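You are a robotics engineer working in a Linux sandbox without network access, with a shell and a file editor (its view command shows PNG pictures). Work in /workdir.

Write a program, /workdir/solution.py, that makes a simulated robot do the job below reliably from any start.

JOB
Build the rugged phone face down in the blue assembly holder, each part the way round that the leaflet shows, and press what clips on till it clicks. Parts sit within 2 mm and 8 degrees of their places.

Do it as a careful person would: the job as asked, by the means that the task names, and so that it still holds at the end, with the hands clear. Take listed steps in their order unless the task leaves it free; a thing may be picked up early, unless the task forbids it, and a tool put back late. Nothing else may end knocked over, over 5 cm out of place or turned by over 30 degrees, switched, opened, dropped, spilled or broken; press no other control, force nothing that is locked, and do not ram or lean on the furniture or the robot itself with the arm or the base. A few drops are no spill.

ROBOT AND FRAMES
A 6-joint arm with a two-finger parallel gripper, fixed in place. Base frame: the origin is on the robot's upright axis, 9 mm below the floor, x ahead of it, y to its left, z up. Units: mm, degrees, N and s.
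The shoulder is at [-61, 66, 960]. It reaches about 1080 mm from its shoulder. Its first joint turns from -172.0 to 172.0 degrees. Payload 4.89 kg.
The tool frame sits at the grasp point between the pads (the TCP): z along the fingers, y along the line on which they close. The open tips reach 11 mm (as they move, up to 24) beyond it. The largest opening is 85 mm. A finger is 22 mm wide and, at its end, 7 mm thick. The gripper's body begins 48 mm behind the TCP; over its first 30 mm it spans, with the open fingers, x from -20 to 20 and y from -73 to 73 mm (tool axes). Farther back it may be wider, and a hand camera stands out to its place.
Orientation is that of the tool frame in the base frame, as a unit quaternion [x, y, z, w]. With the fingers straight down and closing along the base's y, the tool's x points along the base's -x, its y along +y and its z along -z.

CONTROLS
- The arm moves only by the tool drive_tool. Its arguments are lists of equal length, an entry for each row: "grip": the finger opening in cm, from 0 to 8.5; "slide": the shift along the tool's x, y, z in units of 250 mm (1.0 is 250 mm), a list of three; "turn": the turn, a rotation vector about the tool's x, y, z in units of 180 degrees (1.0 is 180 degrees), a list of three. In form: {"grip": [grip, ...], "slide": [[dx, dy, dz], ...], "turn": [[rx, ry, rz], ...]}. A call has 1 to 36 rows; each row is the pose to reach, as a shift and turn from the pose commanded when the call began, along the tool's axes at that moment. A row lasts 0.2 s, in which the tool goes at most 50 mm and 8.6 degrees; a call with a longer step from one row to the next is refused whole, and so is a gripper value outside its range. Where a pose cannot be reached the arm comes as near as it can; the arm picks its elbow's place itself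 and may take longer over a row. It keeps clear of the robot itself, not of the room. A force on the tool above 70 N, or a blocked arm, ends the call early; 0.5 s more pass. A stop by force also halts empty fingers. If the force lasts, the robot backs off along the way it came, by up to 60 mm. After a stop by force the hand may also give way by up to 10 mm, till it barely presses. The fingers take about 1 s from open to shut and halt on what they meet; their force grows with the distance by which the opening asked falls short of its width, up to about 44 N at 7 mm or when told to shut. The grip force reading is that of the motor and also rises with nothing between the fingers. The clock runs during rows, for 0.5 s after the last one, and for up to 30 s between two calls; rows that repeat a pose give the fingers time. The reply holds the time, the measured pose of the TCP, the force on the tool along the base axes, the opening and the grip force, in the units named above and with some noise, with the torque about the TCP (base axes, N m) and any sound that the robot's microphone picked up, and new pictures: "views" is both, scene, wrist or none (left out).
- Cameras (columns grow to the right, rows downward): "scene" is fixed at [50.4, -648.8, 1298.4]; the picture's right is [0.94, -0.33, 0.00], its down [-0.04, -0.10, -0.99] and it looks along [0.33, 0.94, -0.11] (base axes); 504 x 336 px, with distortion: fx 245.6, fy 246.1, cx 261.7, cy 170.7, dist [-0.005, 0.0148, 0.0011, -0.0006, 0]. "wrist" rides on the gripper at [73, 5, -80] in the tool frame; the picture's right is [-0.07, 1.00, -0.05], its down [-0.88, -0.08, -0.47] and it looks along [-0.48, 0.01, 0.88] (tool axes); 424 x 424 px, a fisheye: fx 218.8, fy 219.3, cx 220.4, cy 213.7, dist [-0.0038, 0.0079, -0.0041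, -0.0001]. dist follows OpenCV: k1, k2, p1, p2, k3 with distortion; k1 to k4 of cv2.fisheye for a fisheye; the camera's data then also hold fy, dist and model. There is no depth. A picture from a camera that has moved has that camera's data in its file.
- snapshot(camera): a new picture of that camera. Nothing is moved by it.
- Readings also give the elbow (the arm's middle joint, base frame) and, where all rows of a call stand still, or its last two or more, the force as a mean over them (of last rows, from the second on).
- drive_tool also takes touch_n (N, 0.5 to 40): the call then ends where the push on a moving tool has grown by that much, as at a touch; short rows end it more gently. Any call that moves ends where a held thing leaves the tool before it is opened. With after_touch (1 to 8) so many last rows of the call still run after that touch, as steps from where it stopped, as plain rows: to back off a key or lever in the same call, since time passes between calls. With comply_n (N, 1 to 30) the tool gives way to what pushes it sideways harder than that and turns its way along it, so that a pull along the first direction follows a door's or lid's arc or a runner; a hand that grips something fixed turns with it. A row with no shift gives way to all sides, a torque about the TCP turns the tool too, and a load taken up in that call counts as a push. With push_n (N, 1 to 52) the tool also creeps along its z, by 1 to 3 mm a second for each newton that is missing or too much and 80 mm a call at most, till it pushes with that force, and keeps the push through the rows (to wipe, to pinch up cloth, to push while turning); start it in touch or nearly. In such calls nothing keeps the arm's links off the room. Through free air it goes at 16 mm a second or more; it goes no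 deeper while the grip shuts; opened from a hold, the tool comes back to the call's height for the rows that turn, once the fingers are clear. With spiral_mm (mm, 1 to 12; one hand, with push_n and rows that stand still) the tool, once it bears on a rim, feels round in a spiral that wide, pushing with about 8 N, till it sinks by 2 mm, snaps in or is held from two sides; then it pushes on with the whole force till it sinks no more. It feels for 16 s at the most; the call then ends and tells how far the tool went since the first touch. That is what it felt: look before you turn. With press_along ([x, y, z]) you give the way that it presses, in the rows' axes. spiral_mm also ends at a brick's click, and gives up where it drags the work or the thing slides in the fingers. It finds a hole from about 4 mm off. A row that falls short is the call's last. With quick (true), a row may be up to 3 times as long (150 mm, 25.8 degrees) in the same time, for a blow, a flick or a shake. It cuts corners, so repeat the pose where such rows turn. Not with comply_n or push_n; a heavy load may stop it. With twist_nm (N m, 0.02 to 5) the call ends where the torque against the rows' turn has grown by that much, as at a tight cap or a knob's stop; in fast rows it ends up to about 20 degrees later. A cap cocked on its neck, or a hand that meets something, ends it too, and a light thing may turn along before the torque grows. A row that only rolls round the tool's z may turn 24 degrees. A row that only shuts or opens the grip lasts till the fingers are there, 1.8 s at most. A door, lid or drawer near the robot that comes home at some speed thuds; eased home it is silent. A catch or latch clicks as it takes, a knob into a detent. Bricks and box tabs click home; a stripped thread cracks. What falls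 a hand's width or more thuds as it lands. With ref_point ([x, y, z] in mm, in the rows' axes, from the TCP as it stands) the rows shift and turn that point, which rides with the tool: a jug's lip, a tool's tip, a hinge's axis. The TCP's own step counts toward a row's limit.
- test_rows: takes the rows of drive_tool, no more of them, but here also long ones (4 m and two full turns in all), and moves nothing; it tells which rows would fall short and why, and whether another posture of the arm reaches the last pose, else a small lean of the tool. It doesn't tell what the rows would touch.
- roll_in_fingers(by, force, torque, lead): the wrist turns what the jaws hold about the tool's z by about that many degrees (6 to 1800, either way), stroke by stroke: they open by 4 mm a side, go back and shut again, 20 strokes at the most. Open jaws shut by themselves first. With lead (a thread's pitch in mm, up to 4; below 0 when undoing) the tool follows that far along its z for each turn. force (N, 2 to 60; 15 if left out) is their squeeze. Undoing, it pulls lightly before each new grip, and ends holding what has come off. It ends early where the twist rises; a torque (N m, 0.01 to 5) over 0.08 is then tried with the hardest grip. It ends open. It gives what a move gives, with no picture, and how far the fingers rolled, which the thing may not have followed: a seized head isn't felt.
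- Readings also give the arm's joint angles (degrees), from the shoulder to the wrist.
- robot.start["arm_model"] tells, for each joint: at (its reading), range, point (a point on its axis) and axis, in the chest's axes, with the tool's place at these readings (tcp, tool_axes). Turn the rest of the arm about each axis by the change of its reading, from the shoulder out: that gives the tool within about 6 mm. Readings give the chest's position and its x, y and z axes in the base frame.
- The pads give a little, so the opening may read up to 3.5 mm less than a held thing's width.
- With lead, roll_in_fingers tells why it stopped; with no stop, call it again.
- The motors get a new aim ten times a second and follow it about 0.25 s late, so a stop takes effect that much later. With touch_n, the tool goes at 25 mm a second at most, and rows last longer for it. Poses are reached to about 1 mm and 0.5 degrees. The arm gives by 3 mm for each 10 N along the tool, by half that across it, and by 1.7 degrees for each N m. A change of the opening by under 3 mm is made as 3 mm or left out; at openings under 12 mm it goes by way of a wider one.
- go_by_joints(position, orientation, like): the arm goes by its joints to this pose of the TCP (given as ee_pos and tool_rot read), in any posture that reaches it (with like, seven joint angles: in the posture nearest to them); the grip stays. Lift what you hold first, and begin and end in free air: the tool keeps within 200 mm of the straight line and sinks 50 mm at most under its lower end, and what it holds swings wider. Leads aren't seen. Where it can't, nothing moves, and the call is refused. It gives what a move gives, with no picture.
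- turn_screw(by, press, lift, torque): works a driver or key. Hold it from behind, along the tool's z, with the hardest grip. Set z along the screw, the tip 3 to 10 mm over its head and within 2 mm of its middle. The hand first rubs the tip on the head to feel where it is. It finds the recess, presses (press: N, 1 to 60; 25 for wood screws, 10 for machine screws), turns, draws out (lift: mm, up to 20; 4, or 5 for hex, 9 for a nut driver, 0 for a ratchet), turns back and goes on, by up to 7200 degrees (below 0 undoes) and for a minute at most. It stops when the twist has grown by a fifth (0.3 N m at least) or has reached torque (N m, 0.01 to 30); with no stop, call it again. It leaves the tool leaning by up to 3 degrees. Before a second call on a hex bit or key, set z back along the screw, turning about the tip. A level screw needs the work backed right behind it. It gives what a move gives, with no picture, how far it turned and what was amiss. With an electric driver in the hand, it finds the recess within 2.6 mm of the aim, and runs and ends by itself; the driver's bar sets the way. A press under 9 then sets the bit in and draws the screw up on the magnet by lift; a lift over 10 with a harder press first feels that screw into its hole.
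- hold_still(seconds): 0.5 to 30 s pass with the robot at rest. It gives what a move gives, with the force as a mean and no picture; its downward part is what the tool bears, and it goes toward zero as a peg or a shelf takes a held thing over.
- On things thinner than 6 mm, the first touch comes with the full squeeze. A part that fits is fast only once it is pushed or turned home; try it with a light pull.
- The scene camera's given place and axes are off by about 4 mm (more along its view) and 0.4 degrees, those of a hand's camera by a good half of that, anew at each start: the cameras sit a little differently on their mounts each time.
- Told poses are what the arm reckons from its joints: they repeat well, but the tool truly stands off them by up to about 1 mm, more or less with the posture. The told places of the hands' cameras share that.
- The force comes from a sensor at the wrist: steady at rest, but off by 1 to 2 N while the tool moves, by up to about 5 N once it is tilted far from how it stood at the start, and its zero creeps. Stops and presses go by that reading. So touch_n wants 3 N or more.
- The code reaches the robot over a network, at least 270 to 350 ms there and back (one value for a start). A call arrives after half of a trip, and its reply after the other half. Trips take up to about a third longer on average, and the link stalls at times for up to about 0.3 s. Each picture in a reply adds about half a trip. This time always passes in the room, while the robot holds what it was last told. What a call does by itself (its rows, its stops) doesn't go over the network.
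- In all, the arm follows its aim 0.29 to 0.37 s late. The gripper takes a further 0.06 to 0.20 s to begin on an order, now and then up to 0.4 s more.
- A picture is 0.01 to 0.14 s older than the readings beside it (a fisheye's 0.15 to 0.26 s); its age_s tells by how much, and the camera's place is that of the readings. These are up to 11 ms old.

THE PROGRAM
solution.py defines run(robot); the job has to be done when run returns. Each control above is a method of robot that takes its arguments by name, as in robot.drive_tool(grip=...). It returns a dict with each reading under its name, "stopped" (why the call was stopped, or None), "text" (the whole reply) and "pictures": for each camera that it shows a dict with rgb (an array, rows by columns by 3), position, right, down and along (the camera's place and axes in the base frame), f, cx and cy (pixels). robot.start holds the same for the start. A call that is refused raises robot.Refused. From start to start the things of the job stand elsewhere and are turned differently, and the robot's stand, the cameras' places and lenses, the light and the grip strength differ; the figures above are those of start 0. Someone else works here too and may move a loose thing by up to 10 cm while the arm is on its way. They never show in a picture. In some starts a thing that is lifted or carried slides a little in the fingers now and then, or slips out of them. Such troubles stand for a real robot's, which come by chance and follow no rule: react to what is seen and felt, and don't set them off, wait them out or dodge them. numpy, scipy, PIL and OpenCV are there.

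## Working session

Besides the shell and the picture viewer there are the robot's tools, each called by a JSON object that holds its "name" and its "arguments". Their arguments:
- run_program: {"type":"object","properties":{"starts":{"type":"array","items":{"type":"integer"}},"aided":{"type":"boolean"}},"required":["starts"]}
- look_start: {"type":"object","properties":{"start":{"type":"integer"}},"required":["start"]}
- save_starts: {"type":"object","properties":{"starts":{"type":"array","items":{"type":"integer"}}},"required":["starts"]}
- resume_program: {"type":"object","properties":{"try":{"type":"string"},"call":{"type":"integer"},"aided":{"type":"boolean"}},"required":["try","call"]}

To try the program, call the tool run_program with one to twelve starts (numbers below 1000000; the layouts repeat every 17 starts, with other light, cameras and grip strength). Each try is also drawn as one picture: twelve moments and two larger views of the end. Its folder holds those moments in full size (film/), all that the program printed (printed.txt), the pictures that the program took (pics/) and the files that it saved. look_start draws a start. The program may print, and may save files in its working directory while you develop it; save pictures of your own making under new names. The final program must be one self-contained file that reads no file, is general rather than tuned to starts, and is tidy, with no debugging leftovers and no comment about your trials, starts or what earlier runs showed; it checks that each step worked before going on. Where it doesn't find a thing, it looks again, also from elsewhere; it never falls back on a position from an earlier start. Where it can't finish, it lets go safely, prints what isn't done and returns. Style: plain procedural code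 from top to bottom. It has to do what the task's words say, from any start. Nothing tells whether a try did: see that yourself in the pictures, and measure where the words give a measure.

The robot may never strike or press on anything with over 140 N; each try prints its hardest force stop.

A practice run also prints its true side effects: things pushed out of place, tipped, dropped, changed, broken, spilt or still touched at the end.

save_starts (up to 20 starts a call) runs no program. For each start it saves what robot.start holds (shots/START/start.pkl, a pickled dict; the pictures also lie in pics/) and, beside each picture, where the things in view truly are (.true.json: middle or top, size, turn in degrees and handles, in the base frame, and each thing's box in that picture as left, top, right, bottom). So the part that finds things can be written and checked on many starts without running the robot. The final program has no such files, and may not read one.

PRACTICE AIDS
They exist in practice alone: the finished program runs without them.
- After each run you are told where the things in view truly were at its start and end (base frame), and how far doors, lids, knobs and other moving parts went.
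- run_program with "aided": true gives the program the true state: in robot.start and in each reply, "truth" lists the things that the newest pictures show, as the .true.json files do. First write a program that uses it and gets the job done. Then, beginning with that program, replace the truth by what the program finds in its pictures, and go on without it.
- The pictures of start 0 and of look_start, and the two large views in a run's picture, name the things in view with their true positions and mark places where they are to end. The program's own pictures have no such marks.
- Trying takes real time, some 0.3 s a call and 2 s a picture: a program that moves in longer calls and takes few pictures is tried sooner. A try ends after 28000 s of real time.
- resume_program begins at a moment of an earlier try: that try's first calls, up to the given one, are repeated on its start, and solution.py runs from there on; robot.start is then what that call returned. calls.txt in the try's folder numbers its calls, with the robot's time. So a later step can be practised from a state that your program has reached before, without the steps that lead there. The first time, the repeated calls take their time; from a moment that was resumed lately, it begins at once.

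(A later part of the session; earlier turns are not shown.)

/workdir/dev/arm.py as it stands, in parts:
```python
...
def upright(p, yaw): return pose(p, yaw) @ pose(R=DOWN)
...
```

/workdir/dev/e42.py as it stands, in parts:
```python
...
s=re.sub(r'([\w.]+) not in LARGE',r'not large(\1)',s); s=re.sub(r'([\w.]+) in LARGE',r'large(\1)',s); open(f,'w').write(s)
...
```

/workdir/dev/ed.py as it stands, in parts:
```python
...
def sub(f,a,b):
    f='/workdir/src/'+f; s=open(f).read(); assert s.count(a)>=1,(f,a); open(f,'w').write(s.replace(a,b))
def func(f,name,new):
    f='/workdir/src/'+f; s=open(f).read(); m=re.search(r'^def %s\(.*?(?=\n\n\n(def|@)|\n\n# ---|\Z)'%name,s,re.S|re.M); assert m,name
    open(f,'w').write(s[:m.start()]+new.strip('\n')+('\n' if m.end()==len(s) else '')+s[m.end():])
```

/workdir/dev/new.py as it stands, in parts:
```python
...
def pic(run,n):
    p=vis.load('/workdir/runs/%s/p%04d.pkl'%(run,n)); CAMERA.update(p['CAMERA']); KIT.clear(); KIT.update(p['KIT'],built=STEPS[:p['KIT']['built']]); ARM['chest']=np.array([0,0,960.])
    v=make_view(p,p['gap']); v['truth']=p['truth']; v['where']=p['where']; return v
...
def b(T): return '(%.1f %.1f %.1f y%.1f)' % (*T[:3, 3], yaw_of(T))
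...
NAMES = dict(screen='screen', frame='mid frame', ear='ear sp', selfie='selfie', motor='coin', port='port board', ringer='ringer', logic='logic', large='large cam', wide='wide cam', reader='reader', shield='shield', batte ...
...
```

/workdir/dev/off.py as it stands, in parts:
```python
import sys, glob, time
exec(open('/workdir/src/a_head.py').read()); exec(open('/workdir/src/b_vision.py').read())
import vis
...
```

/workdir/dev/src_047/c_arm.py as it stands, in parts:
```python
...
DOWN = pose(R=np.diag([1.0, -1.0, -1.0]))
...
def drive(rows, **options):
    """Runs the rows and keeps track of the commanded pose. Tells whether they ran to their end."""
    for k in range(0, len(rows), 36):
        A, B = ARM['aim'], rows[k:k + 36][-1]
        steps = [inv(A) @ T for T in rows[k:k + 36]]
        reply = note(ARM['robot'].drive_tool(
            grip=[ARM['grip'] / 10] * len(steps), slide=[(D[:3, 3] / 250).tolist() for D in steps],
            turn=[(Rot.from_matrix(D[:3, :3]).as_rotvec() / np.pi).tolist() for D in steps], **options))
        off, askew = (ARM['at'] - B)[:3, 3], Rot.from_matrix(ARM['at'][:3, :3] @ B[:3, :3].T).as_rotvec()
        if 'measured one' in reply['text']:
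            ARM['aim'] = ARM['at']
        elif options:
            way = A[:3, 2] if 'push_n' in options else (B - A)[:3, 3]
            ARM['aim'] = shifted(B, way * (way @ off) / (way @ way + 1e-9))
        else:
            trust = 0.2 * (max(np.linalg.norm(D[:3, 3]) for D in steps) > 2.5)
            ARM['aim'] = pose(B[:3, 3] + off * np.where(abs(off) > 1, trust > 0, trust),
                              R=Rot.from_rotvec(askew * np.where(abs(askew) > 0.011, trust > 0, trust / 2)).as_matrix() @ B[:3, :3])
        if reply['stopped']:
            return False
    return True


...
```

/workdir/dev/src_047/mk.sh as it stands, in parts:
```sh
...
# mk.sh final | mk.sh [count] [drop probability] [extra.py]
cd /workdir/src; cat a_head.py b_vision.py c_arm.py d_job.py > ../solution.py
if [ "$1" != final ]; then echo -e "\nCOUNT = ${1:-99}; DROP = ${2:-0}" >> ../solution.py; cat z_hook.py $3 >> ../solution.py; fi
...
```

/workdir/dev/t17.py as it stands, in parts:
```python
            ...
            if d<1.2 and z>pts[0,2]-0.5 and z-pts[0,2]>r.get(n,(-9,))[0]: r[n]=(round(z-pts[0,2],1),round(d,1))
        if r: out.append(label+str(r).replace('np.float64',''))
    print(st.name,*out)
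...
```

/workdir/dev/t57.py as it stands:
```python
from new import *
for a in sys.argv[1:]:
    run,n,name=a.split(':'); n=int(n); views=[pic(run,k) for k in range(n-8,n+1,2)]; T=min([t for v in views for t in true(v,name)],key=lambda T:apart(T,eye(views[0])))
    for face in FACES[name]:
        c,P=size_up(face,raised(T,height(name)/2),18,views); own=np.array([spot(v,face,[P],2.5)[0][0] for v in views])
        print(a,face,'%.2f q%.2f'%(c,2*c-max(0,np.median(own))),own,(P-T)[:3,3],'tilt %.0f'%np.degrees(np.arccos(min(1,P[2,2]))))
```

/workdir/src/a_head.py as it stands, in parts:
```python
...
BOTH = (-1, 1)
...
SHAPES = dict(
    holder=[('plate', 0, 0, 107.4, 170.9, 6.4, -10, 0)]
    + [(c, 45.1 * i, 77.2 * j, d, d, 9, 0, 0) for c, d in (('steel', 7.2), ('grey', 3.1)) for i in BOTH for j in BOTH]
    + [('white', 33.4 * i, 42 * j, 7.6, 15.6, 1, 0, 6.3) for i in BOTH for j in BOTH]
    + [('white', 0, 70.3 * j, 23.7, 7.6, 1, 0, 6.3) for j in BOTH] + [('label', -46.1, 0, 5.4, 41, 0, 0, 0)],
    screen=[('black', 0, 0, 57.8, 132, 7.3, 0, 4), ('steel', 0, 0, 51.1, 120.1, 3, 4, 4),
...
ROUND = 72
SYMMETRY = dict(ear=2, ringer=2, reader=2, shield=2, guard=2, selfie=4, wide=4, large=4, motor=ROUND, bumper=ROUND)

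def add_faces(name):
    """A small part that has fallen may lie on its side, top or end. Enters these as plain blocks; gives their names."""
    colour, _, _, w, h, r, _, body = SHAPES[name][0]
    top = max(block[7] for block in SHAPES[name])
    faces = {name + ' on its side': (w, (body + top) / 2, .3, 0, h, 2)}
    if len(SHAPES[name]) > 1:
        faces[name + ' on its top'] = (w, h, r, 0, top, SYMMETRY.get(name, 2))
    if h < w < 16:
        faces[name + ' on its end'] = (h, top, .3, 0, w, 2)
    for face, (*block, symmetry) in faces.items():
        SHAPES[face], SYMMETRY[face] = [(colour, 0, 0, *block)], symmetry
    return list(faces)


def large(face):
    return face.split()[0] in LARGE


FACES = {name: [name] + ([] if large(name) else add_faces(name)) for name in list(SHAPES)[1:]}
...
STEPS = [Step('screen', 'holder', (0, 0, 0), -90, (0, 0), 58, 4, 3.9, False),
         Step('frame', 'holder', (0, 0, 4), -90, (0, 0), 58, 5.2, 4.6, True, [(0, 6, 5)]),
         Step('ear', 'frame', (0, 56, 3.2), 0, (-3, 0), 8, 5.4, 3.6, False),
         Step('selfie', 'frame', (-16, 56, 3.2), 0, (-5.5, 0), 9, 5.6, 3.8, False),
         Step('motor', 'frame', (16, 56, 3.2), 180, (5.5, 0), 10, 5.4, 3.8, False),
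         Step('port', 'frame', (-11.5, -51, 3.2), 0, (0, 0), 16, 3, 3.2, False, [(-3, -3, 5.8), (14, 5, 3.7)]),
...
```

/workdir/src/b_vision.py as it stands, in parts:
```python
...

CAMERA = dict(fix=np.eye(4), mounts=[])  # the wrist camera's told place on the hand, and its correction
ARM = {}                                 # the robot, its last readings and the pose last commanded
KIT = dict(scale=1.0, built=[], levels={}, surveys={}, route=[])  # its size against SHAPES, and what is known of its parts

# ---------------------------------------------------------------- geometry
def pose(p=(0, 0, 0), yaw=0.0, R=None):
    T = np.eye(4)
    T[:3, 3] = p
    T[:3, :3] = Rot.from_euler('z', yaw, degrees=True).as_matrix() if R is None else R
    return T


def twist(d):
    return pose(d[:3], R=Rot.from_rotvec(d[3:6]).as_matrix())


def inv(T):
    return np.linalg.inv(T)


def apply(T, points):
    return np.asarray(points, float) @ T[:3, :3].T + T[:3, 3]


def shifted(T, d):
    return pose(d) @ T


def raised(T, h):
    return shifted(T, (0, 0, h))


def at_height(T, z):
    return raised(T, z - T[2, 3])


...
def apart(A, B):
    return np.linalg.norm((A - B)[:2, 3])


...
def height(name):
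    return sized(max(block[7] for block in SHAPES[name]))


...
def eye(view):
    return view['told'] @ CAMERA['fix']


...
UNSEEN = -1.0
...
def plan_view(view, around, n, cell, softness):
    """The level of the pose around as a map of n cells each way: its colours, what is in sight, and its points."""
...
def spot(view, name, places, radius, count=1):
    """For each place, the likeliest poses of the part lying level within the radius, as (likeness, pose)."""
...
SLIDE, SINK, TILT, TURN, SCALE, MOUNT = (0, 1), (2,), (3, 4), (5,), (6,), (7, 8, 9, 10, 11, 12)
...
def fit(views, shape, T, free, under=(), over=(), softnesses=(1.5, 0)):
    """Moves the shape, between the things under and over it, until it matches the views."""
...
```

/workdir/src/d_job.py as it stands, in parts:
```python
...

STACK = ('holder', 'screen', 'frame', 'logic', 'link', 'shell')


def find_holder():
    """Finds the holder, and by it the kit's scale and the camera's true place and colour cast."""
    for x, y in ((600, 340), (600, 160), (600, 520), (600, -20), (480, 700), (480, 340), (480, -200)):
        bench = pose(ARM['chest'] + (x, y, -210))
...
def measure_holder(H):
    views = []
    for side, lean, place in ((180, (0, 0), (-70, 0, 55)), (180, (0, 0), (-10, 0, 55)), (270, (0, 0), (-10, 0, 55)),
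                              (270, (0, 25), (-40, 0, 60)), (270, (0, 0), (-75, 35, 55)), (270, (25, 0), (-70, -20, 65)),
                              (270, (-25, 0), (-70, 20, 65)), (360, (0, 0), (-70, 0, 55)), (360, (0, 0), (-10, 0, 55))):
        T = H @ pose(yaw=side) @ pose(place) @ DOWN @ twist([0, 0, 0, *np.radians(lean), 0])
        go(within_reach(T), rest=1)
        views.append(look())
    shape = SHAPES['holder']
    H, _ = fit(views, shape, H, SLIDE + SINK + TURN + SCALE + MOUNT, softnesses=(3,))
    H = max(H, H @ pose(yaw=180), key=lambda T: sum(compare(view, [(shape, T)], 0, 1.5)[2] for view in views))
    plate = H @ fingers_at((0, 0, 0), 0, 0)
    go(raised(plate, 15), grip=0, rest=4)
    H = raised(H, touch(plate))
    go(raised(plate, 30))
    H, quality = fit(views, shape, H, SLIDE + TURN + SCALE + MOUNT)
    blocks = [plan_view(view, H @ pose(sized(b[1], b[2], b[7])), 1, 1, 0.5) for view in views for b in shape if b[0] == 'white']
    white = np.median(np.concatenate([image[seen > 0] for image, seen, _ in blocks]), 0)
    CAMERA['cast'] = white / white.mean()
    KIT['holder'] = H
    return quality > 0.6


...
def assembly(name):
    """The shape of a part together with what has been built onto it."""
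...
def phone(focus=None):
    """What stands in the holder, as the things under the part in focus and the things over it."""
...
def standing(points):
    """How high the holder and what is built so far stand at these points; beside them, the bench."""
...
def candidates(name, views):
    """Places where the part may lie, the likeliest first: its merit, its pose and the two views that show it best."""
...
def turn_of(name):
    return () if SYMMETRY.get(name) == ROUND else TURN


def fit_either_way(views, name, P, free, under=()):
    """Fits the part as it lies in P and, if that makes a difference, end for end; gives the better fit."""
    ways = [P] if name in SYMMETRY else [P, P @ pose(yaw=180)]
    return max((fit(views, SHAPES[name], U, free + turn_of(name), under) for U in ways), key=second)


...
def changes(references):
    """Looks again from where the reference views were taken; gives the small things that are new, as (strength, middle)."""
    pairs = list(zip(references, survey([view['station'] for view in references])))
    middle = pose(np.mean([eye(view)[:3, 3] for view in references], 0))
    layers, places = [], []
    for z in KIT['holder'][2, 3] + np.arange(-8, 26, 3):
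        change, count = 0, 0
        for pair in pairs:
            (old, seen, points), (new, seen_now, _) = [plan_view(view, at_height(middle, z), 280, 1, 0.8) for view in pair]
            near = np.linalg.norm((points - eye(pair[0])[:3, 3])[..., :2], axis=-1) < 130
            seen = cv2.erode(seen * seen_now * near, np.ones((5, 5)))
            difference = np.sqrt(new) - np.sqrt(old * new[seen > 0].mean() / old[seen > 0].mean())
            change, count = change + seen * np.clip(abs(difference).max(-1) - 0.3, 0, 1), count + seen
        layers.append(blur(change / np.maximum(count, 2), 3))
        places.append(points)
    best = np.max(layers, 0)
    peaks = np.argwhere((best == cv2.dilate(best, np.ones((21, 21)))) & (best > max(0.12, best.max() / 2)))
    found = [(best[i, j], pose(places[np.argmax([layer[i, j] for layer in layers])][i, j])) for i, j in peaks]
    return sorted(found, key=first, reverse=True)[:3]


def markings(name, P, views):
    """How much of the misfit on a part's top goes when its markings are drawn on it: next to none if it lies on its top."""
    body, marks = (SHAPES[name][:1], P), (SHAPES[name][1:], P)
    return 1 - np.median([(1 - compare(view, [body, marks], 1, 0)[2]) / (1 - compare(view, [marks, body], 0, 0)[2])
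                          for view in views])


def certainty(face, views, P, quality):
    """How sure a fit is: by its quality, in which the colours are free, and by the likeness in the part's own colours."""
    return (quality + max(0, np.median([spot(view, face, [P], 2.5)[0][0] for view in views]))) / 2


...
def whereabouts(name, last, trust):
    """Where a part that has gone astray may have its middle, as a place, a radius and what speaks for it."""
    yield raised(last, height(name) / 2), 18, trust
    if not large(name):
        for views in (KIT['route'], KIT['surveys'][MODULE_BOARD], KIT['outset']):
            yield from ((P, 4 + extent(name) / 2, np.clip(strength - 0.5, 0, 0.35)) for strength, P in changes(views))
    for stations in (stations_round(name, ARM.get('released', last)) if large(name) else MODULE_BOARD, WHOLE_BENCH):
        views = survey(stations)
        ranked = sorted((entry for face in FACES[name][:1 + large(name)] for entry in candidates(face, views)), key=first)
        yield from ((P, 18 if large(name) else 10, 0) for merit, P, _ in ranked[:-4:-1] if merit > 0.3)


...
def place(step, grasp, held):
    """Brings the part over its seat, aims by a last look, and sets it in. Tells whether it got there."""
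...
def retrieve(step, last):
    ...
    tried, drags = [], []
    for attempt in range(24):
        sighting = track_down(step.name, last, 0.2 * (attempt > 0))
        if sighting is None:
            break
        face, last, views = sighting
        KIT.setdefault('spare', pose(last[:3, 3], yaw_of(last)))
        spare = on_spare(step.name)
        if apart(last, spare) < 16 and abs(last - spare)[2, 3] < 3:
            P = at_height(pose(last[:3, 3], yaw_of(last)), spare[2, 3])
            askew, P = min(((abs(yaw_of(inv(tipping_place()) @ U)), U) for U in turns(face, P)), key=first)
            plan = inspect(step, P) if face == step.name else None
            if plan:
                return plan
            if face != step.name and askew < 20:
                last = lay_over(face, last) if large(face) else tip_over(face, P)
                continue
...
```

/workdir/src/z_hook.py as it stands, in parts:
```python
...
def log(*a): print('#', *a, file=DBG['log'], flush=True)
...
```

```bash
cd /workdir; cd dev; cat new.py | head -40; python3 t57.py 049_start232:1021:bumper 049_start232:1060:bumper 049_start232:1002:bumper 049_start234:1016:bumper 049_start233:1425:bumper 049_start239:326:motor 049_start238:435:motor 049_start239:305:motor 049_start238:366:motor 049_start233:235:motor
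```

```text
import sys, glob, time, os
os.environ['OMP_NUM_THREADS']=os.environ['OPENBLAS_NUM_THREADS']='1'
for _f in ('a_head','b_vision','c_arm','d_job'): exec(compile(open('/workdir/src/%s.py'%_f).read(),'/workdir/src/%s.py'%_f,'exec'))
import vis
np.set_printoptions(precision=2, suppress=True, linewidth=200)
def pic(run,n):
    p=vis.load('/workdir/runs/%s/p%04d.pkl'%(run,n)); CAMERA.update(p['CAMERA']); KIT.clear(); KIT.update(p['KIT'],built=STEPS[:p['KIT']['built']]); ARM['chest']=np.array([0,0,960.])
    v=make_view(p,p['gap']); v['truth']=p['truth']; v['where']=p['where']; return v
def pics(run,where=''): return [int(l.split()[0]) for l in open('/workdir/runs/%s/log.txt'%run) if l.endswith('PIC\n') and where in l]
def b(T): return '(%.1f %.1f %.1f y%.1f)' % (*T[:3, 3], yaw_of(T))
def overlay(v,things,centre,c=110,size=660,gamma=.7):
    uv0=np.round(pixels(v,apply(inv(eye(v)),centre)))-c//2; k=size/c
    im=cv2.warpAffine(v['rgb'],np.float32([[k,0,-(uv0[0]-.5)*k-.5],[0,k,-(uv0[1]-.5)*k-.5]]),(size,size),flags=cv2.INTER_CUBIC); im=np.uint8(255*(np.clip(im,0,255)/255)**gamma)
    for shape,T in things:
        for bl in shape:
            uv=pixels(v,apply(inv(eye(v))@T,KIT['scale']*lifted(outline(*bl[1:6],*bl[8:]),max(bl[6:8]))))
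            cv2.polylines(im,[np.int32(((uv-uv0+.5)*k-.5)*16)],True,(0,255,0),1,cv2.LINE_AA,4)
    return im[::-1,::-1].copy()
NAMES = dict(screen='screen', frame='mid frame', ear='ear sp', selfie='selfie', motor='coin', port='port board', ringer='ringer', logic='logic', large='large cam', wide='wide cam', reader='reader', shield='shield', battery='phone battery', link='link', shell='back shell', guard='guard', bumper='bumper')
def true(v,name): return [pose(np.array(t['centre'])-(0,0,height(name)/2),t['yaw']) for t in v['truth'] or [] if NAMES[name] in t['name']]
049_start232:1021:bumper bumper 0.87 q0.84 [0.85 0.91 0.92 0.87 0.9 ] [ 0.29 -0.25 -2.54] tilt 0
049_start232:1021:bumper bumper on its side 0.87 q0.89 [0.82 0.91 0.79 0.9  0.85] [ 0.36 -0.37 -5.31] tilt 0
049_start232:1060:bumper bumper 0.85 q0.83 [0.81 0.91 0.9  0.88 0.88] [ 0.2  -0.19 -2.06] tilt 0
049_start232:1060:bumper bumper on its side 0.86 q0.89 [0.81 0.92 0.79 0.92 0.83] [ 0.21 -0.15 -5.13] tilt 0
049_start232:1002:bumper bumper 0.85 q0.81 [0.86 0.85 0.88 0.9  0.93] [-0.13  0.03 -2.15] tilt 0
049_start232:1002:bumper bumper on its side 0.91 q0.92 [0.91 0.91 0.85 0.92 0.86] [-0.31 -0.01 -5.19] tilt 0
049_start234:1016:bumper bumper 0.94 q0.96 [0.88 0.94 0.82 0.93 0.94] [ 0.22 -0.01 -0.96] tilt 0
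049_start234:1016:bumper bumper on its side 0.75 q0.70 [0.77 0.86 0.76 0.82 0.8 ] [ 0.01 -0.34 -3.68] tilt 0
049_start233:1425:bumper bumper 0.80 q0.76 [0.84 0.85 0.81 0.88 0.93] [-0.51 -0.78 -0.06] tilt 0
049_start233:1425:bumper bumper on its side 0.59 q0.46 [0.72 0.71 0.72 0.73 0.76] [-0.68 -0.95 -3.43] tilt 0
049_start239:326:motor motor 0.36 q0.71 [-0.9 -0.9 -0.9 -0.9 -0.9] [-0.69  1.66  0.62] tilt 21
049_start239:326:motor motor on its side 0.47 q0.47 [0.47 0.46 0.75 0.52 0.43] [ 0.45  0.21 -4.01] tilt 0
049_start239:326:motor motor on its top 0.21 q0.28 [ 0.5  -0.39  0.14 -0.13  0.2 ] [  2.81 -16.56 -11.26] tilt 0
049_start238:435:motor motor 0.42 q0.84 [-0.9  -0.9  -0.9  -0.9  -0.27] [-0.74  1.13  0.35] tilt 0
049_start238:435:motor motor on its side 0.31 q0.40 [0.61 0.   0.21 0.03 0.34] [  0.79 -18.47  -9.41] tilt 0
049_start238:435:motor motor on its top 0.23 q0.34 [ 0.49 -0.24  0.11 -0.13  0.2 ] [  1.22 -20.28  -5.58] tilt 0
049_start239:305:motor motor 0.44 q0.88 [-0.9  -0.81 -0.9  -0.9   0.09] [-0.39  0.56 -0.11] tilt 0
049_start239:305:motor motor on its side 0.29 q0.43 [ 0.63 -0.11  0.15  0.02  0.32] [  2.05 -18.8   -9.26] tilt 0
049_start239:305:motor motor on its top 0.89 q0.89 [0.45 0.89 0.63 0.93 0.94] [-0.38  0.56 -0.14] tilt 0
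049_start238:366:motor motor 0.43 q0.86 [-0.44 -0.81 -0.9  -0.28 -0.32] [-0.61  4.32  0.94] tilt 33
049_start238:366:motor motor on its side 0.00 q-0.16 [0.17 0.19 0.05 0.16 0.07] [-0.02 -6.66 -1.26] tilt 60
049_start238:366:motor motor on its top 0.00 q-0.26 [ 0.35 -0.49  0.26  0.36  0.23] [-0.24  6.13  0.06] tilt 60
049_start233:235:motor motor 0.99 q1.00 [0.97 0.98 0.95 0.98 0.98] [-0.45 -0.8  -0.63] tilt 0
049_start233:235:motor motor on its side 0.17 q0.17 [0.4  0.14 0.49 0.17 0.17] [ 0.37  5.55 -3.61] tilt 0
049_start233:235:motor motor on its top 0.57 q0.57 [0.34 0.59 0.23 0.57 0.6 ] [-0.47 -0.82 -0.82] tilt 0
```

```bash
cd /workdir; cp -r src dev/src_049; cat dev/ed.py; cd dev; python3 - <<'E'
from ed import *
import re
p='/workdir/src/a_head.py'; s=open(p).read()
old=s[s.index('def add_faces'):s.index('def large(face)')]
new='''def add_faces(name):
    """A small part that has fallen may lie on its side, top or end. Enters these as plain shapes; gives their names."""
    colour, _, _, w, h, r, _, body = SHAPES[name][0]
    top = max(block[7] for block in SHAPES[name])
    tiers = ((1, .2, .65), (.8, .65, .87), (.45, .87, 1)) if SYMMETRY.get(name) == ROUND else ((1, 0, 1),)
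    faces = {name + ' on its side': ([(a * w, (body + top) / 2, .3, z0 * h, z1 * h) for a, z0, z1 in tiers], 2)}
    if len(SHAPES[name]) > 1:
        faces[name + ' on its top'] = ([(w, h, r, 0, top)], SYMMETRY.get(name, 2))
    if h < w < 16:
        faces[name + ' on its end'] = ([(h, top, .3, 0, w)], 2)
    for face, (blocks, symmetry) in faces.items():
        SHAPES[face], SYMMETRY[face] = [(colour, 0, 0, *block) for block in blocks], symmetry
    return list(faces)


'''
open(p,'w').write(s.replace(old,new))
E
sed -i 's/height(name)\/2),18,views)/height(name)\/2)@pose((2,-3,0)),int(os.environ.get("R",10)),views)/' t57.py
python3 t57.py 049_start232:1021:bumper 049_start232:1060:bumper 049_start232:1002:bumper 049_start234:1016:bumper 049_start233:1425:bumper 049_start239:326:motor 049_start238:435:motor 049_start239:305:motor 049_start238:366:motor 049_start233:235:motor
```

```text
import re
def sub(f,a,b):
    f='/workdir/src/'+f; s=open(f).read(); assert s.count(a)>=1,(f,a); open(f,'w').write(s.replace(a,b))
def func(f,name,new):
    f='/workdir/src/'+f; s=open(f).read(); m=re.search(r'^def %s\(.*?(?=\n\n\n(def|@)|\n\n# ---|\Z)'%name,s,re.S|re.M); assert m,name
    open(f,'w').write(s[:m.start()]+new.strip('\n')+('\n' if m.end()==len(s) else '')+s[m.end():])
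049_start232:1021:bumper bumper 0.87 q0.84 [0.85 0.91 0.92 0.87 0.9 ] [ 0.29 -0.25 -2.54] tilt 0
049_start232:1021:bumper bumper on its side 0.90 q0.92 [0.83 0.92 0.8  0.91 0.88] [ 0.34 -0.31 -2.87] tilt 0
049_start232:1060:bumper bumper 0.85 q0.83 [0.81 0.91 0.9  0.88 0.88] [ 0.2  -0.19 -2.06] tilt 0
049_start232:1060:bumper bumper on its side 0.88 q0.92 [0.82 0.92 0.8  0.92 0.85] [ 0.24 -0.19 -2.6 ] tilt 0
049_start232:1002:bumper bumper 0.85 q0.81 [0.86 0.85 0.88 0.9  0.93] [-0.13  0.03 -2.15] tilt 0
049_start232:1002:bumper bumper on its side 0.91 q0.94 [0.89 0.93 0.86 0.9  0.87] [-0.18 -0.01 -2.74] tilt 0
049_start234:1016:bumper bumper 0.94 q0.96 [0.88 0.94 0.82 0.93 0.94] [ 0.22 -0.01 -0.96] tilt 0
049_start234:1016:bumper bumper on its side 0.78 q0.75 [0.77 0.86 0.78 0.83 0.82] [ 0.1  -0.11 -1.67] tilt 0
049_start233:1425:bumper bumper 0.80 q0.76 [0.84 0.85 0.81 0.88 0.93] [-0.51 -0.78 -0.07] tilt 0
049_start233:1425:bumper bumper on its side 0.63 q0.52 [0.74 0.74 0.73 0.73 0.78] [-0.56 -0.59 -1.13] tilt 0
049_start239:326:motor motor 0.11 q0.21 [-0.9 -0.9 -0.9 -0.9 -0.9] [ 2.57 -4.69  2.69] tilt 0
049_start239:326:motor motor on its side 0.51 q0.55 [0.47 0.46 0.77 0.53 0.43] [ 0.29  0.11 -3.74] tilt 0
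049_start239:326:motor motor on its top 0.19 q0.24 [0.37 0.03 0.26 0.14 0.09] [-1.57  5.59  1.77] tilt 21
049_start238:435:motor motor 0.14 q0.28 [-0.9 -0.9 -0.9 -0.9 -0.9] [-9.2  -9.51 -1.58] tilt 55
049_start238:435:motor motor on its side 0.20 q0.23 [0.42 0.1  0.17 0.17 0.11] [ 3.31 -3.45 -2.69] tilt 0
049_start238:435:motor motor on its top 0.00 q-0.01 [ 0.24  0.01  0.01 -0.03  0.06] [ 2.73 -8.96  4.23] tilt 62
049_start239:305:motor motor 0.44 q0.88 [-0.9  -0.81 -0.9  -0.9   0.09] [-0.39  0.56 -0.11] tilt 0
049_start239:305:motor motor on its side 0.18 q0.28 [ 0.52 -0.04  0.16  0.05  0.09] [ 0.88 -5.75 -2.91] tilt 0
049_start239:305:motor motor on its top 0.89 q0.89 [0.45 0.89 0.63 0.93 0.94] [-0.38  0.57 -0.13] tilt 0
049_start238:366:motor motor 0.43 q0.86 [-0.44 -0.81 -0.9  -0.28 -0.32] [-0.61  4.33  0.95] tilt 33
049_start238:366:motor motor on its side 0.39 q0.70 [ 0.13 -0.44  0.47  0.07 -0.39] [-1.16  8.   -0.74] tilt 39
049_start238:366:motor motor on its top 0.00 q-0.24 [ 0.34 -0.48  0.24  0.36  0.23] [ 0.1   6.13 -0.1 ] tilt 60
049_start233:235:motor motor 0.99 q1.00 [0.97 0.98 0.95 0.98 0.98] [-0.45 -0.8  -0.63] tilt 0
049_start233:235:motor motor on its side 0.22 q0.33 [-0.    0.18  0.06  0.1   0.11] [-0.62 -0.86 -3.07] tilt 0
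049_start233:235:motor motor on its top 0.57 q0.57 [0.34 0.59 0.23 0.57 0.6 ] [-0.47 -0.82 -0.81] tilt 0
```

```bash
cd /workdir/dev; nproc; python3 - <<'E'
from ed import *
func('d_job.py','size_up','''
def size_up(face, middle, radius, views):
    """How sure it is that a part lies on this face near the place, at whatever height and slant, and its pose."""
    shape, under = SHAPES[face], sum(phone(), [])
    guess = pose(middle[:3, 3] - (0, 0, height(face) / 2))
    turned = [] if large(face) else [guess @ pose(yaw=yaw) for yaw in range(0, 360 // SYMMETRY.get(face, 1), 45)]
    rough = []
    for view in (views[0], views[-1]):
        for start in [spot(view, face, [guess], radius)[0][1], *turned]:
            P, quality = fit([view], shape, start, SLIDE + turn_of(face), under, softnesses=(2, 1))
            rough.append((certainty(face, [view], P, quality) - (apart(P, middle) > 1.5 * radius), P))
    P, _ = fit(views, shape, max(rough, key=first)[1], SLIDE + SINK, under, softnesses=(3, 1.5))
    P, quality = fit_either_way(views, face, P, SLIDE + SINK, under)
    aslant = fit_either_way(views, face, P, SLIDE + SINK + TILT, under)
    if large(face) or aslant[1] > quality + 0.04:
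        P, quality = aslant
    if face + ' on its top' in SHAPES:
        quality += np.clip(0.4 * (markings(face, P, views) - 0.2), -0.1, 0.1)
    aloft = P[2, 3] - standing(P[None, :3, 3])[0]
    possible = (-7 if large(face) else -3) < aloft < 35 and P[2, 2] > 0.55 and apart(P, middle) < 1.5 * radius
    return possible * certainty(face, views, P, quality), P
''')
E
cat > t58.py <<'E'
import sys, glob, re, os
SRC=sys.argv[1]
code=open('new.py').read().replace('/workdir/src/',SRC+'/'); exec(code)
from multiprocessing import Pool
cases=[]
for f in sorted(glob.glob('/workdir/runs/04[89]*/log.txt')):
    run=f.split('/')[3]; last=None
    for l in open(f):
        m=re.match(r'# @(\d+) TRACK\?? (\w+)\((.*?)\)',l)
        if m and m[3]!=last and os.path.exists('/workdir/runs/%s/p%04d.pkl'%(run,int(m[1]))): cases.append((run,int(m[1]))); last=m[3]
def one(c):
    run,n=c
    try: views=[pic(run,k) for k in range(n-8,n+1,2)]
    except Exception: return None
    name=STEPS[len(KIT['built'])].name
    ts=[t for v in views for t in v['truth'] or [] if NAMES[name] in t['name']]
    if not ts: return None
    t=min(ts,key=lambda t:apart(pose(t['centre']),eye(views[0]))); C=pose(t['centre'])
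    rng=np.random.default_rng(n); mid=shifted(C,rng.uniform(-4,4,3))
    r=[(*size_up(face,mid,18 if large(name) else 10,views),face) for face in FACES[name]]
    s,P,face=max(r,key=first)
    err=np.linalg.norm(apply(P,(0,0,height(face)/2))-C[:3,3])
    want=0 if ' ' not in face else 180 if face.split()[-1] in('top','down') else 90
    return (run[9:],n,face,round(s,2),round(err,1),t['tilt'],abs(want-t['tilt'])<55 and err<5)
with Pool(os.cpu_count()) as p: R=[r for r in p.map(one,cases,1) if r]
print(len(R),'ok',sum(r[-1] for r in R),'mean %.3f'%np.mean([r[3] for r in R]),'sure',sum(r[3]>.68 and r[-1] for r in R))
print([r[:-1] for r in R if not r[-1]])
E
(time python3 t58.py /workdir/src) 2>&1 | sed 's/np.float64//g' | tail -6
```

```text
2
Still running in the background as job /tmp/bash_jobs.1000/eeeb68b3a41e (pid 5836).
```

```bash
cat /tmp/bash_jobs.1000/eeeb68b3a41e/stdout; ps aux | grep t58 | head -5 | cut -c1-150; cat /workdir/runs/04[89]*/log.txt | grep -c ' TRACK'
```

```text
2
agent     6381  0.0  0.0   4320  2644 ?        S    02:21   0:00 grep t58
353
```

```bash
cd /workdir/dev; python3 - <<'E'
from ed import *
sub('d_job.py',"    yield raised(last, height(name) / 2), 18, trust\n","    yield from ((raised(last, height(name) / 2), radius, trust) for radius in ((18,) if large(name) else (10, 22)))\n")
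sub('d_job.py',"if apart(last, spare) < 16 and abs(last - spare)[2, 3] < 3:","if apart(last, spare) < 16 and abs(last - spare)[2, 3] < (3 if large(face) else 5):")
E
awk 'length>125 {print FILENAME":"FNR": "length}' ../src/[a-d]_*.py | wc -l;  awk 'length>120 {print FILENAME":"FNR": "length}' ../src/[a-d]_*.py | wc -l; sleep 240; cat /tmp/bash_jobs.1000/eeeb68b3a41e/stdout
```

```text
9
27
2
284 ok 280 mean 0.830 sure 263
[('232', 560, 'shield on its top', (0.82), (2.2), 44), ('232', 574, 'shield on its top', (0.83), (2.1), 44), ('233', 486, 'ringer', (0.52), (0.5), 180), ('236', 218, 'frame', (0.0), (26.6), 27)]

real	34m6.986s
user	66m58.419s
sys	0m16.624s
```

```bash
cd /workdir; awk 'length>120 {print substr(FILENAME,5,1)":"FNR":"$0}' src/[a-d]_*.py
```

```text
a:53:    port=[('green', 0, 0, 24, 16, 1, 0, 3), ('gold', 7, 4, 9.1, 5.2, .3, 3, 3.8), ('white', -3, -4.4, 7.9, 6.5, .5, 3, 5.8)],
a:63:    large=[('beige', 0, 0, 13, 13, 1, 0, 5), ('white', 0, 0, 11.8, 11.8, 9, 5, 6.3), ('black', 0, 0, 8.9, 8.9, 9, 6.3, 6.3)],
a:69:LARGE = ('screen', 'frame', 'shell', 'logic', 'battery', 'link')  # these lie on the parts board, the others on the module board
a:120:         Step('link', 'logic', (-1.55, -45.1, 1.6), -90, (1.55, 31), 12, 5.2, 3.6, True, [(1.55, 25.7, 5.2), (-2.8, -38, 5.2)]),
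a:123:STEPS += [Step('bumper', 'shell', (20 * i, 56 * j, 7.6), -90, (0, 3 + 3 * j), 9, 5.6, 3.9, True) for j in BOTH for i in BOTH]
b:6:KIT = dict(scale=1.0, built=[], levels={}, surveys={}, route=[])  # its size against SHAPES, and what is known of its parts
b:336:        colours = usual + np.linalg.solve((A * weight).T @ A + 0.05 * np.eye(len(usual)), (A * weight).T @ (shown - A @ usual))
b:371:    J = np.concatenate([moved, np.cross(Q, moved), (moved * Q).sum(-1, keepdims=True), -change, -np.cross(P, change)], -1)
c:44:    return pose(point, side) @ pose((0, 0, (11 - abs(tips[0, 3])) * abs(np.sin(a)))) @ DOWN @ twist([0, 0, 0, 0, a, 0]) @ inv(tips)
c:55:    return [pose(A[:3, 3] + f * way, R=A[:3, :3] @ (Rot.from_rotvec(f * lean) * Rot.from_rotvec([0, 0, f * roll])).as_matrix())
c:76:                              R=Rot.from_rotvec(askew * np.where(abs(askew) > 0.011, trust > 0, trust / 2)).as_matrix() @ B[:3, :3])
d:28:                              (270, (0, 25), (-40, 0, 60)), (270, (0, 0), (-75, 35, 55)), (270, (25, 0), (-70, -20, 65)),
d:41:    blocks = [plan_view(view, H @ pose(sized(b[1], b[2], b[7])), 1, 1, 0.5) for view in views for b in shape if b[0] == 'white']
d:58:            shape += [(b[0], b[1] + x, b[2] + y, *b[3:6], min(max(b[6] + z, rim), max(b[6:8]) + z), b[7] + z) for b in assembly(step.name)]
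d:149:    """How much stands at these places round the part (in its axes): on the holder as built, elsewhere by the edges seen."""
d:159:    """For a part that lies anywhere, the untried grasp with the most room: its drawbacks, the part's pose, the grasp."""
d:218:        nearest = np.argsort([apart(eye(view), place) + 1e3 * (score == UNSEEN) for view, (score, _) in zip(views, spots)])
d:319:    return [(min(x + dx, 85), y + dy, 190 if large(name) else 140) for dx, dy in ((0, 0), (-50, 0), (0, 55), (50, 0), (0, -35))]
d:323:    """Looks again from where the reference views were taken; gives the small things that are new, as (strength, middle)."""
d:330:            (old, seen, points), (new, seen_now, _) = [plan_view(view, at_height(middle, z), 280, 1, 0.8) for view in pair]
d:344:    """How much of the misfit on a part's top goes when its markings are drawn on it: next to none if it lies on its top."""
d:351:    """How sure a fit is: by its quality, in which the colours are free, and by the likeness in the part's own colours."""
d:385:        ranked = sorted((entry for face in FACES[name][:1 + large(name)] for entry in candidates(face, views)), key=first)
d:465:    """Rolls a part a quarter turn along its y: takes it with the fingers nearly level, sets it down with them upright."""
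d:501:    ahead = P[:3, :3] @ way / np.linalg.norm(way)  # the fingers reach out this way, clear of what stands behind the part
d:588:    """The link may swing aside as it drops in. Looks where it lies, and slides it to its seat under the shut fingers."""
d:621:    """Brings a part that has gone astray onto the spare pedestal, right way up. Gives its pose and the grasp, or None."""
```

```bash
cd /workdir/dev; python3 - <<'E'
from ed import *
A,B,C,D='a_head.py','b_vision.py','c_arm.py','d_job.py'
sub(A,"('gold', 7, 4, 9.1, 5.2, .3, 3, 3.8), ('white', -3","('gold', 7, 4, 9.1, 5.2, .3, 3, 3.8),\n          ('white', -3")
sub(A,"9, 5, 6.3), ('black', 0, 0, 8.9,","9, 5, 6.3),\n           ('black', 0, 0, 8.9,")
sub(A,"LARGE = ('screen', 'frame', 'shell', 'logic', 'battery', 'link')  # these lie on the parts board, the others on the module board",
      "# These lie on the parts board, the others on the module board.\nLARGE = ('screen', 'frame', 'shell', 'logic', 'battery', 'link')")
sub(A,"3.6, True, [(1.55, 25.7","3.6, True,\n              [(1.55, 25.7")
sub(A,"3.9, True) for j in BOTH for i in BOTH]","3.9, True)\n          for j in BOTH for i in BOTH]")
sub(B,'''CAMERA = dict(fix=np.eye(4), mounts=[])  # the wrist camera's told place on the hand, and its correction
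ARM = {}                                 # the robot, its last readings and the pose last commanded
KIT = dict(scale=1.0, built=[], levels={}, surveys={}, route=[])  # its size against SHAPES, and what is known of its parts
''','''# The wrist camera's told place on the hand, and its correction.
CAMERA = dict(fix=np.eye(4), mounts=[])
# The robot, its last readings and the pose last commanded.
ARM = {}
# The kit's size against SHAPES, and what is known of its parts.
KIT = dict(scale=1.0, built=[], levels={}, surveys={}, route=[])
''')
sub(B,"        colours = usual + np.linalg.solve((A * weight).T @ A + 0.05 * np.eye(len(usual)), (A * weight).T @ (shown - A @ usual))",
      "        weighted = (A * weight).T\n        colours = usual + np.linalg.solve(weighted @ A + 0.05 * np.eye(len(usual)), weighted @ (shown - A @ usual))")
sub(B,"    J = np.concatenate([moved, np.cross(Q, moved), (moved * Q).sum(-1, keepdims=True), -change, -np.cross(P, change)], -1)",
      "    J = np.dstack([moved, np.cross(Q, moved), (moved * Q).sum(-1), -change, -np.cross(P, change)])")
sub(C,"    return pose(point, side) @ pose((0, 0, (11 - abs(tips[0, 3])) * abs(np.sin(a)))) @ DOWN @ twist([0, 0, 0, 0, a, 0]) @ inv(tips)",
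      "    rise = (11 - abs(tips[0, 3])) * abs(np.sin(a))\n    return raised(pose(point, side), rise) @ DOWN @ twist([0, 0, 0, 0, a, 0]) @ inv(tips)")
sub(C,'''    return [pose(A[:3, 3] + f * way, R=A[:3, :3] @ (Rot.from_rotvec(f * lean) * Rot.from_rotvec([0, 0, f * roll])).as_matrix())
            for f in np.arange(1, n + 1) / n]''','''    return [shifted(A, f * way) @ twist([0, 0, 0, *f * lean]) @ pose(yaw=np.degrees(f * roll))
            for f in np.arange(1, n + 1) / n]''')
sub(C,'''            ARM['aim'] = pose(B[:3, 3] + off * np.where(abs(off) > 1, trust > 0, trust),
                              R=Rot.from_rotvec(askew * np.where(abs(askew) > 0.011, trust > 0, trust / 2)).as_matrix() @ B[:3, :3])''',
'''            off *= np.where(abs(off) > 1, trust > 0, trust)
            askew *= np.where(abs(askew) > 0.011, trust > 0, trust / 2)
            ARM['aim'] = pose(B[:3, 3] + off, R=Rot.from_rotvec(askew).as_matrix() @ B[:3, :3])''')
sub(D,'''    for side, lean, place in ((180, (0, 0), (-70, 0, 55)), (180, (0, 0), (-10, 0, 55)), (270, (0, 0), (-10, 0, 55)),
                              (270, (0, 25), (-40, 0, 60)), (270, (0, 0), (-75, 35, 55)), (270, (25, 0), (-70, -20, 65)),
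                              (270, (-25, 0), (-70, 20, 65)), (360, (0, 0), (-70, 0, 55)), (360, (0, 0), (-10, 0, 55))):
''','''    for side, lean, place in HOLDER_VIEWS:
''')
sub(D,"STACK = ('holder', 'screen', 'frame', 'logic', 'link', 'shell')\n",'''STACK = ('holder', 'screen', 'frame', 'logic', 'link', 'shell')
# Poses of the hand for measuring the holder: the camera's side, the lean and the place.
HOLDER_VIEWS = ((180, (0, 0), (-70, 0, 55)), (180, (0, 0), (-10, 0, 55)), (270, (0, 0), (-10, 0, 55)),
                (270, (0, 25), (-40, 0, 60)), (270, (0, 0), (-75, 35, 55)), (270, (25, 0), (-70, -20, 65)),
                (270, (-25, 0), (-70, 20, 65)), (360, (0, 0), (-70, 0, 55)), (360, (0, 0), (-10, 0, 55)))
''')
sub(D,"1, 1, 0.5) for view in views for b in shape if b[0] == 'white']","1, 1, 0.5)\n              for view in views for b in shape if b[0] == 'white']")
sub(D,"b[7] + z) for b in assembly(step.name)]","b[7] + z)\n                      for b in assembly(step.name)]")
sub(D,"How much stands at these places round the part (in its axes): on the holder as built, elsewhere by the edges seen.","How much stands at these places in the part's axes: on the holder as built, elsewhere by the edges seen.")
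sub(D,"For a part that lies anywhere, the untried grasp with the most room: its drawbacks, the part's pose, the grasp.","The untried grasp with the most room on a stray part: its drawbacks, the part's pose and the grasp.")
sub(D,"(score == UNSEEN) for view, (score, _) in zip(views, spots)])","(score == UNSEEN)\n                              for view, (score, _) in zip(views, spots)])")
sub(D,"else 140) for dx, dy in","else 140)\n            for dx, dy in")
sub(D,"Looks again from where the reference views were taken; gives the small things that are new, as (strength, middle).","Takes the reference views again; gives the small things that are new in them, as (strength, middle).")
sub(D,"        change, count = 0, 0\n","        level, change, count = at_height(middle, z), 0, 0\n")
sub(D,"plan_view(view, at_height(middle, z), 280","plan_view(view, level, 280")
sub(D,"How much of the misfit on a part's top goes when its markings are drawn on it: next to none if it lies on its top.","How much of a part's misfit goes when its markings are drawn on it: next to none if it lies on its top.")
sub(D,"How sure a fit is: by its quality, in which the colours are free, and by the likeness in the part's own colours.","How sure a fit is: by its quality, for which any colours will do, and by the likeness in the part's own.")
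sub(D,'''        ranked = sorted((entry for face in FACES[name][:1 + large(name)] for entry in candidates(face, views)), key=first)''',
'''        faces = FACES[name] if large(name) else [name]
        ranked = sorted((entry for face in faces for entry in candidates(face, views)), key=first)''')
sub(D,"Rolls a part a quarter turn along its y: takes it with the fingers nearly level, sets it down with them upright.","Rolls a part a quarter turn along its y: takes it with the fingers nearly level, sets it down upright.")
sub(D,"    ahead = P[:3, :3] @ way / np.linalg.norm(way)  # the fingers reach out this way, clear of what stands behind the part",
      "    # The fingers reach out ahead, clear of what stands behind the part.\n    ahead = P[:3, :3] @ way / np.linalg.norm(way)")
sub(D,"The link may swing aside as it drops in. Looks where it lies, and slides it to its seat under the shut fingers.","The link may swing aside as it drops in. Looks where it lies, and slides it home under the shut fingers.")
sub(D,"Brings a part that has gone astray onto the spare pedestal, right way up. Gives its pose and the grasp, or None.","Brings a stray part onto the spare pedestal, right way up. Gives its pose and the grasp, or None.")
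E
cd ..; awk 'length>120 {print substr(FILENAME,5,1)":"FNR":"$0}' src/[a-d]_*.py; src/mk.sh final; python3 - <<'E'
import numpy as np
def load(d):
    g={}; exec(''.join(open(d+'/'+f+'.py').read() for f in ('a_head','b_vision','c_arm','d_job')),g); g['ARM']['chest']=np.array([0,0,960.]); return g
o,n=load('/workdir/dev/src_049'),load('/workdir/src')
A=o['fingers_at']((600,300,800),40,20,13); B=o['fingers_at']((500,400,850),-100,0,-30)
print(abs(A-n['fingers_at']((600,300,800),40,20,13)).max(), abs(np.array(o['line'](A,B,20))-n['line'](A,B,20)).max())
E
python3 -m pyflakes solution.py; cd dev; python3 t57.py 049_start234:1016:bumper; cd ..; src/mk.sh
```

```text
built
0.0 6.661338147750939e-16
049_start234:1016:bumper bumper 0.94 q0.96 [0.88 0.94 0.82 0.93 0.94] [ 0.22 -0.01 -0.95] tilt 0
049_start234:1016:bumper bumper on its side 0.78 q0.73 [0.77 0.85 0.78 0.83 0.82] [ 0.19 -0.01 -1.9 ] tilt 0
built
python3.13: No module named pyflakes
```

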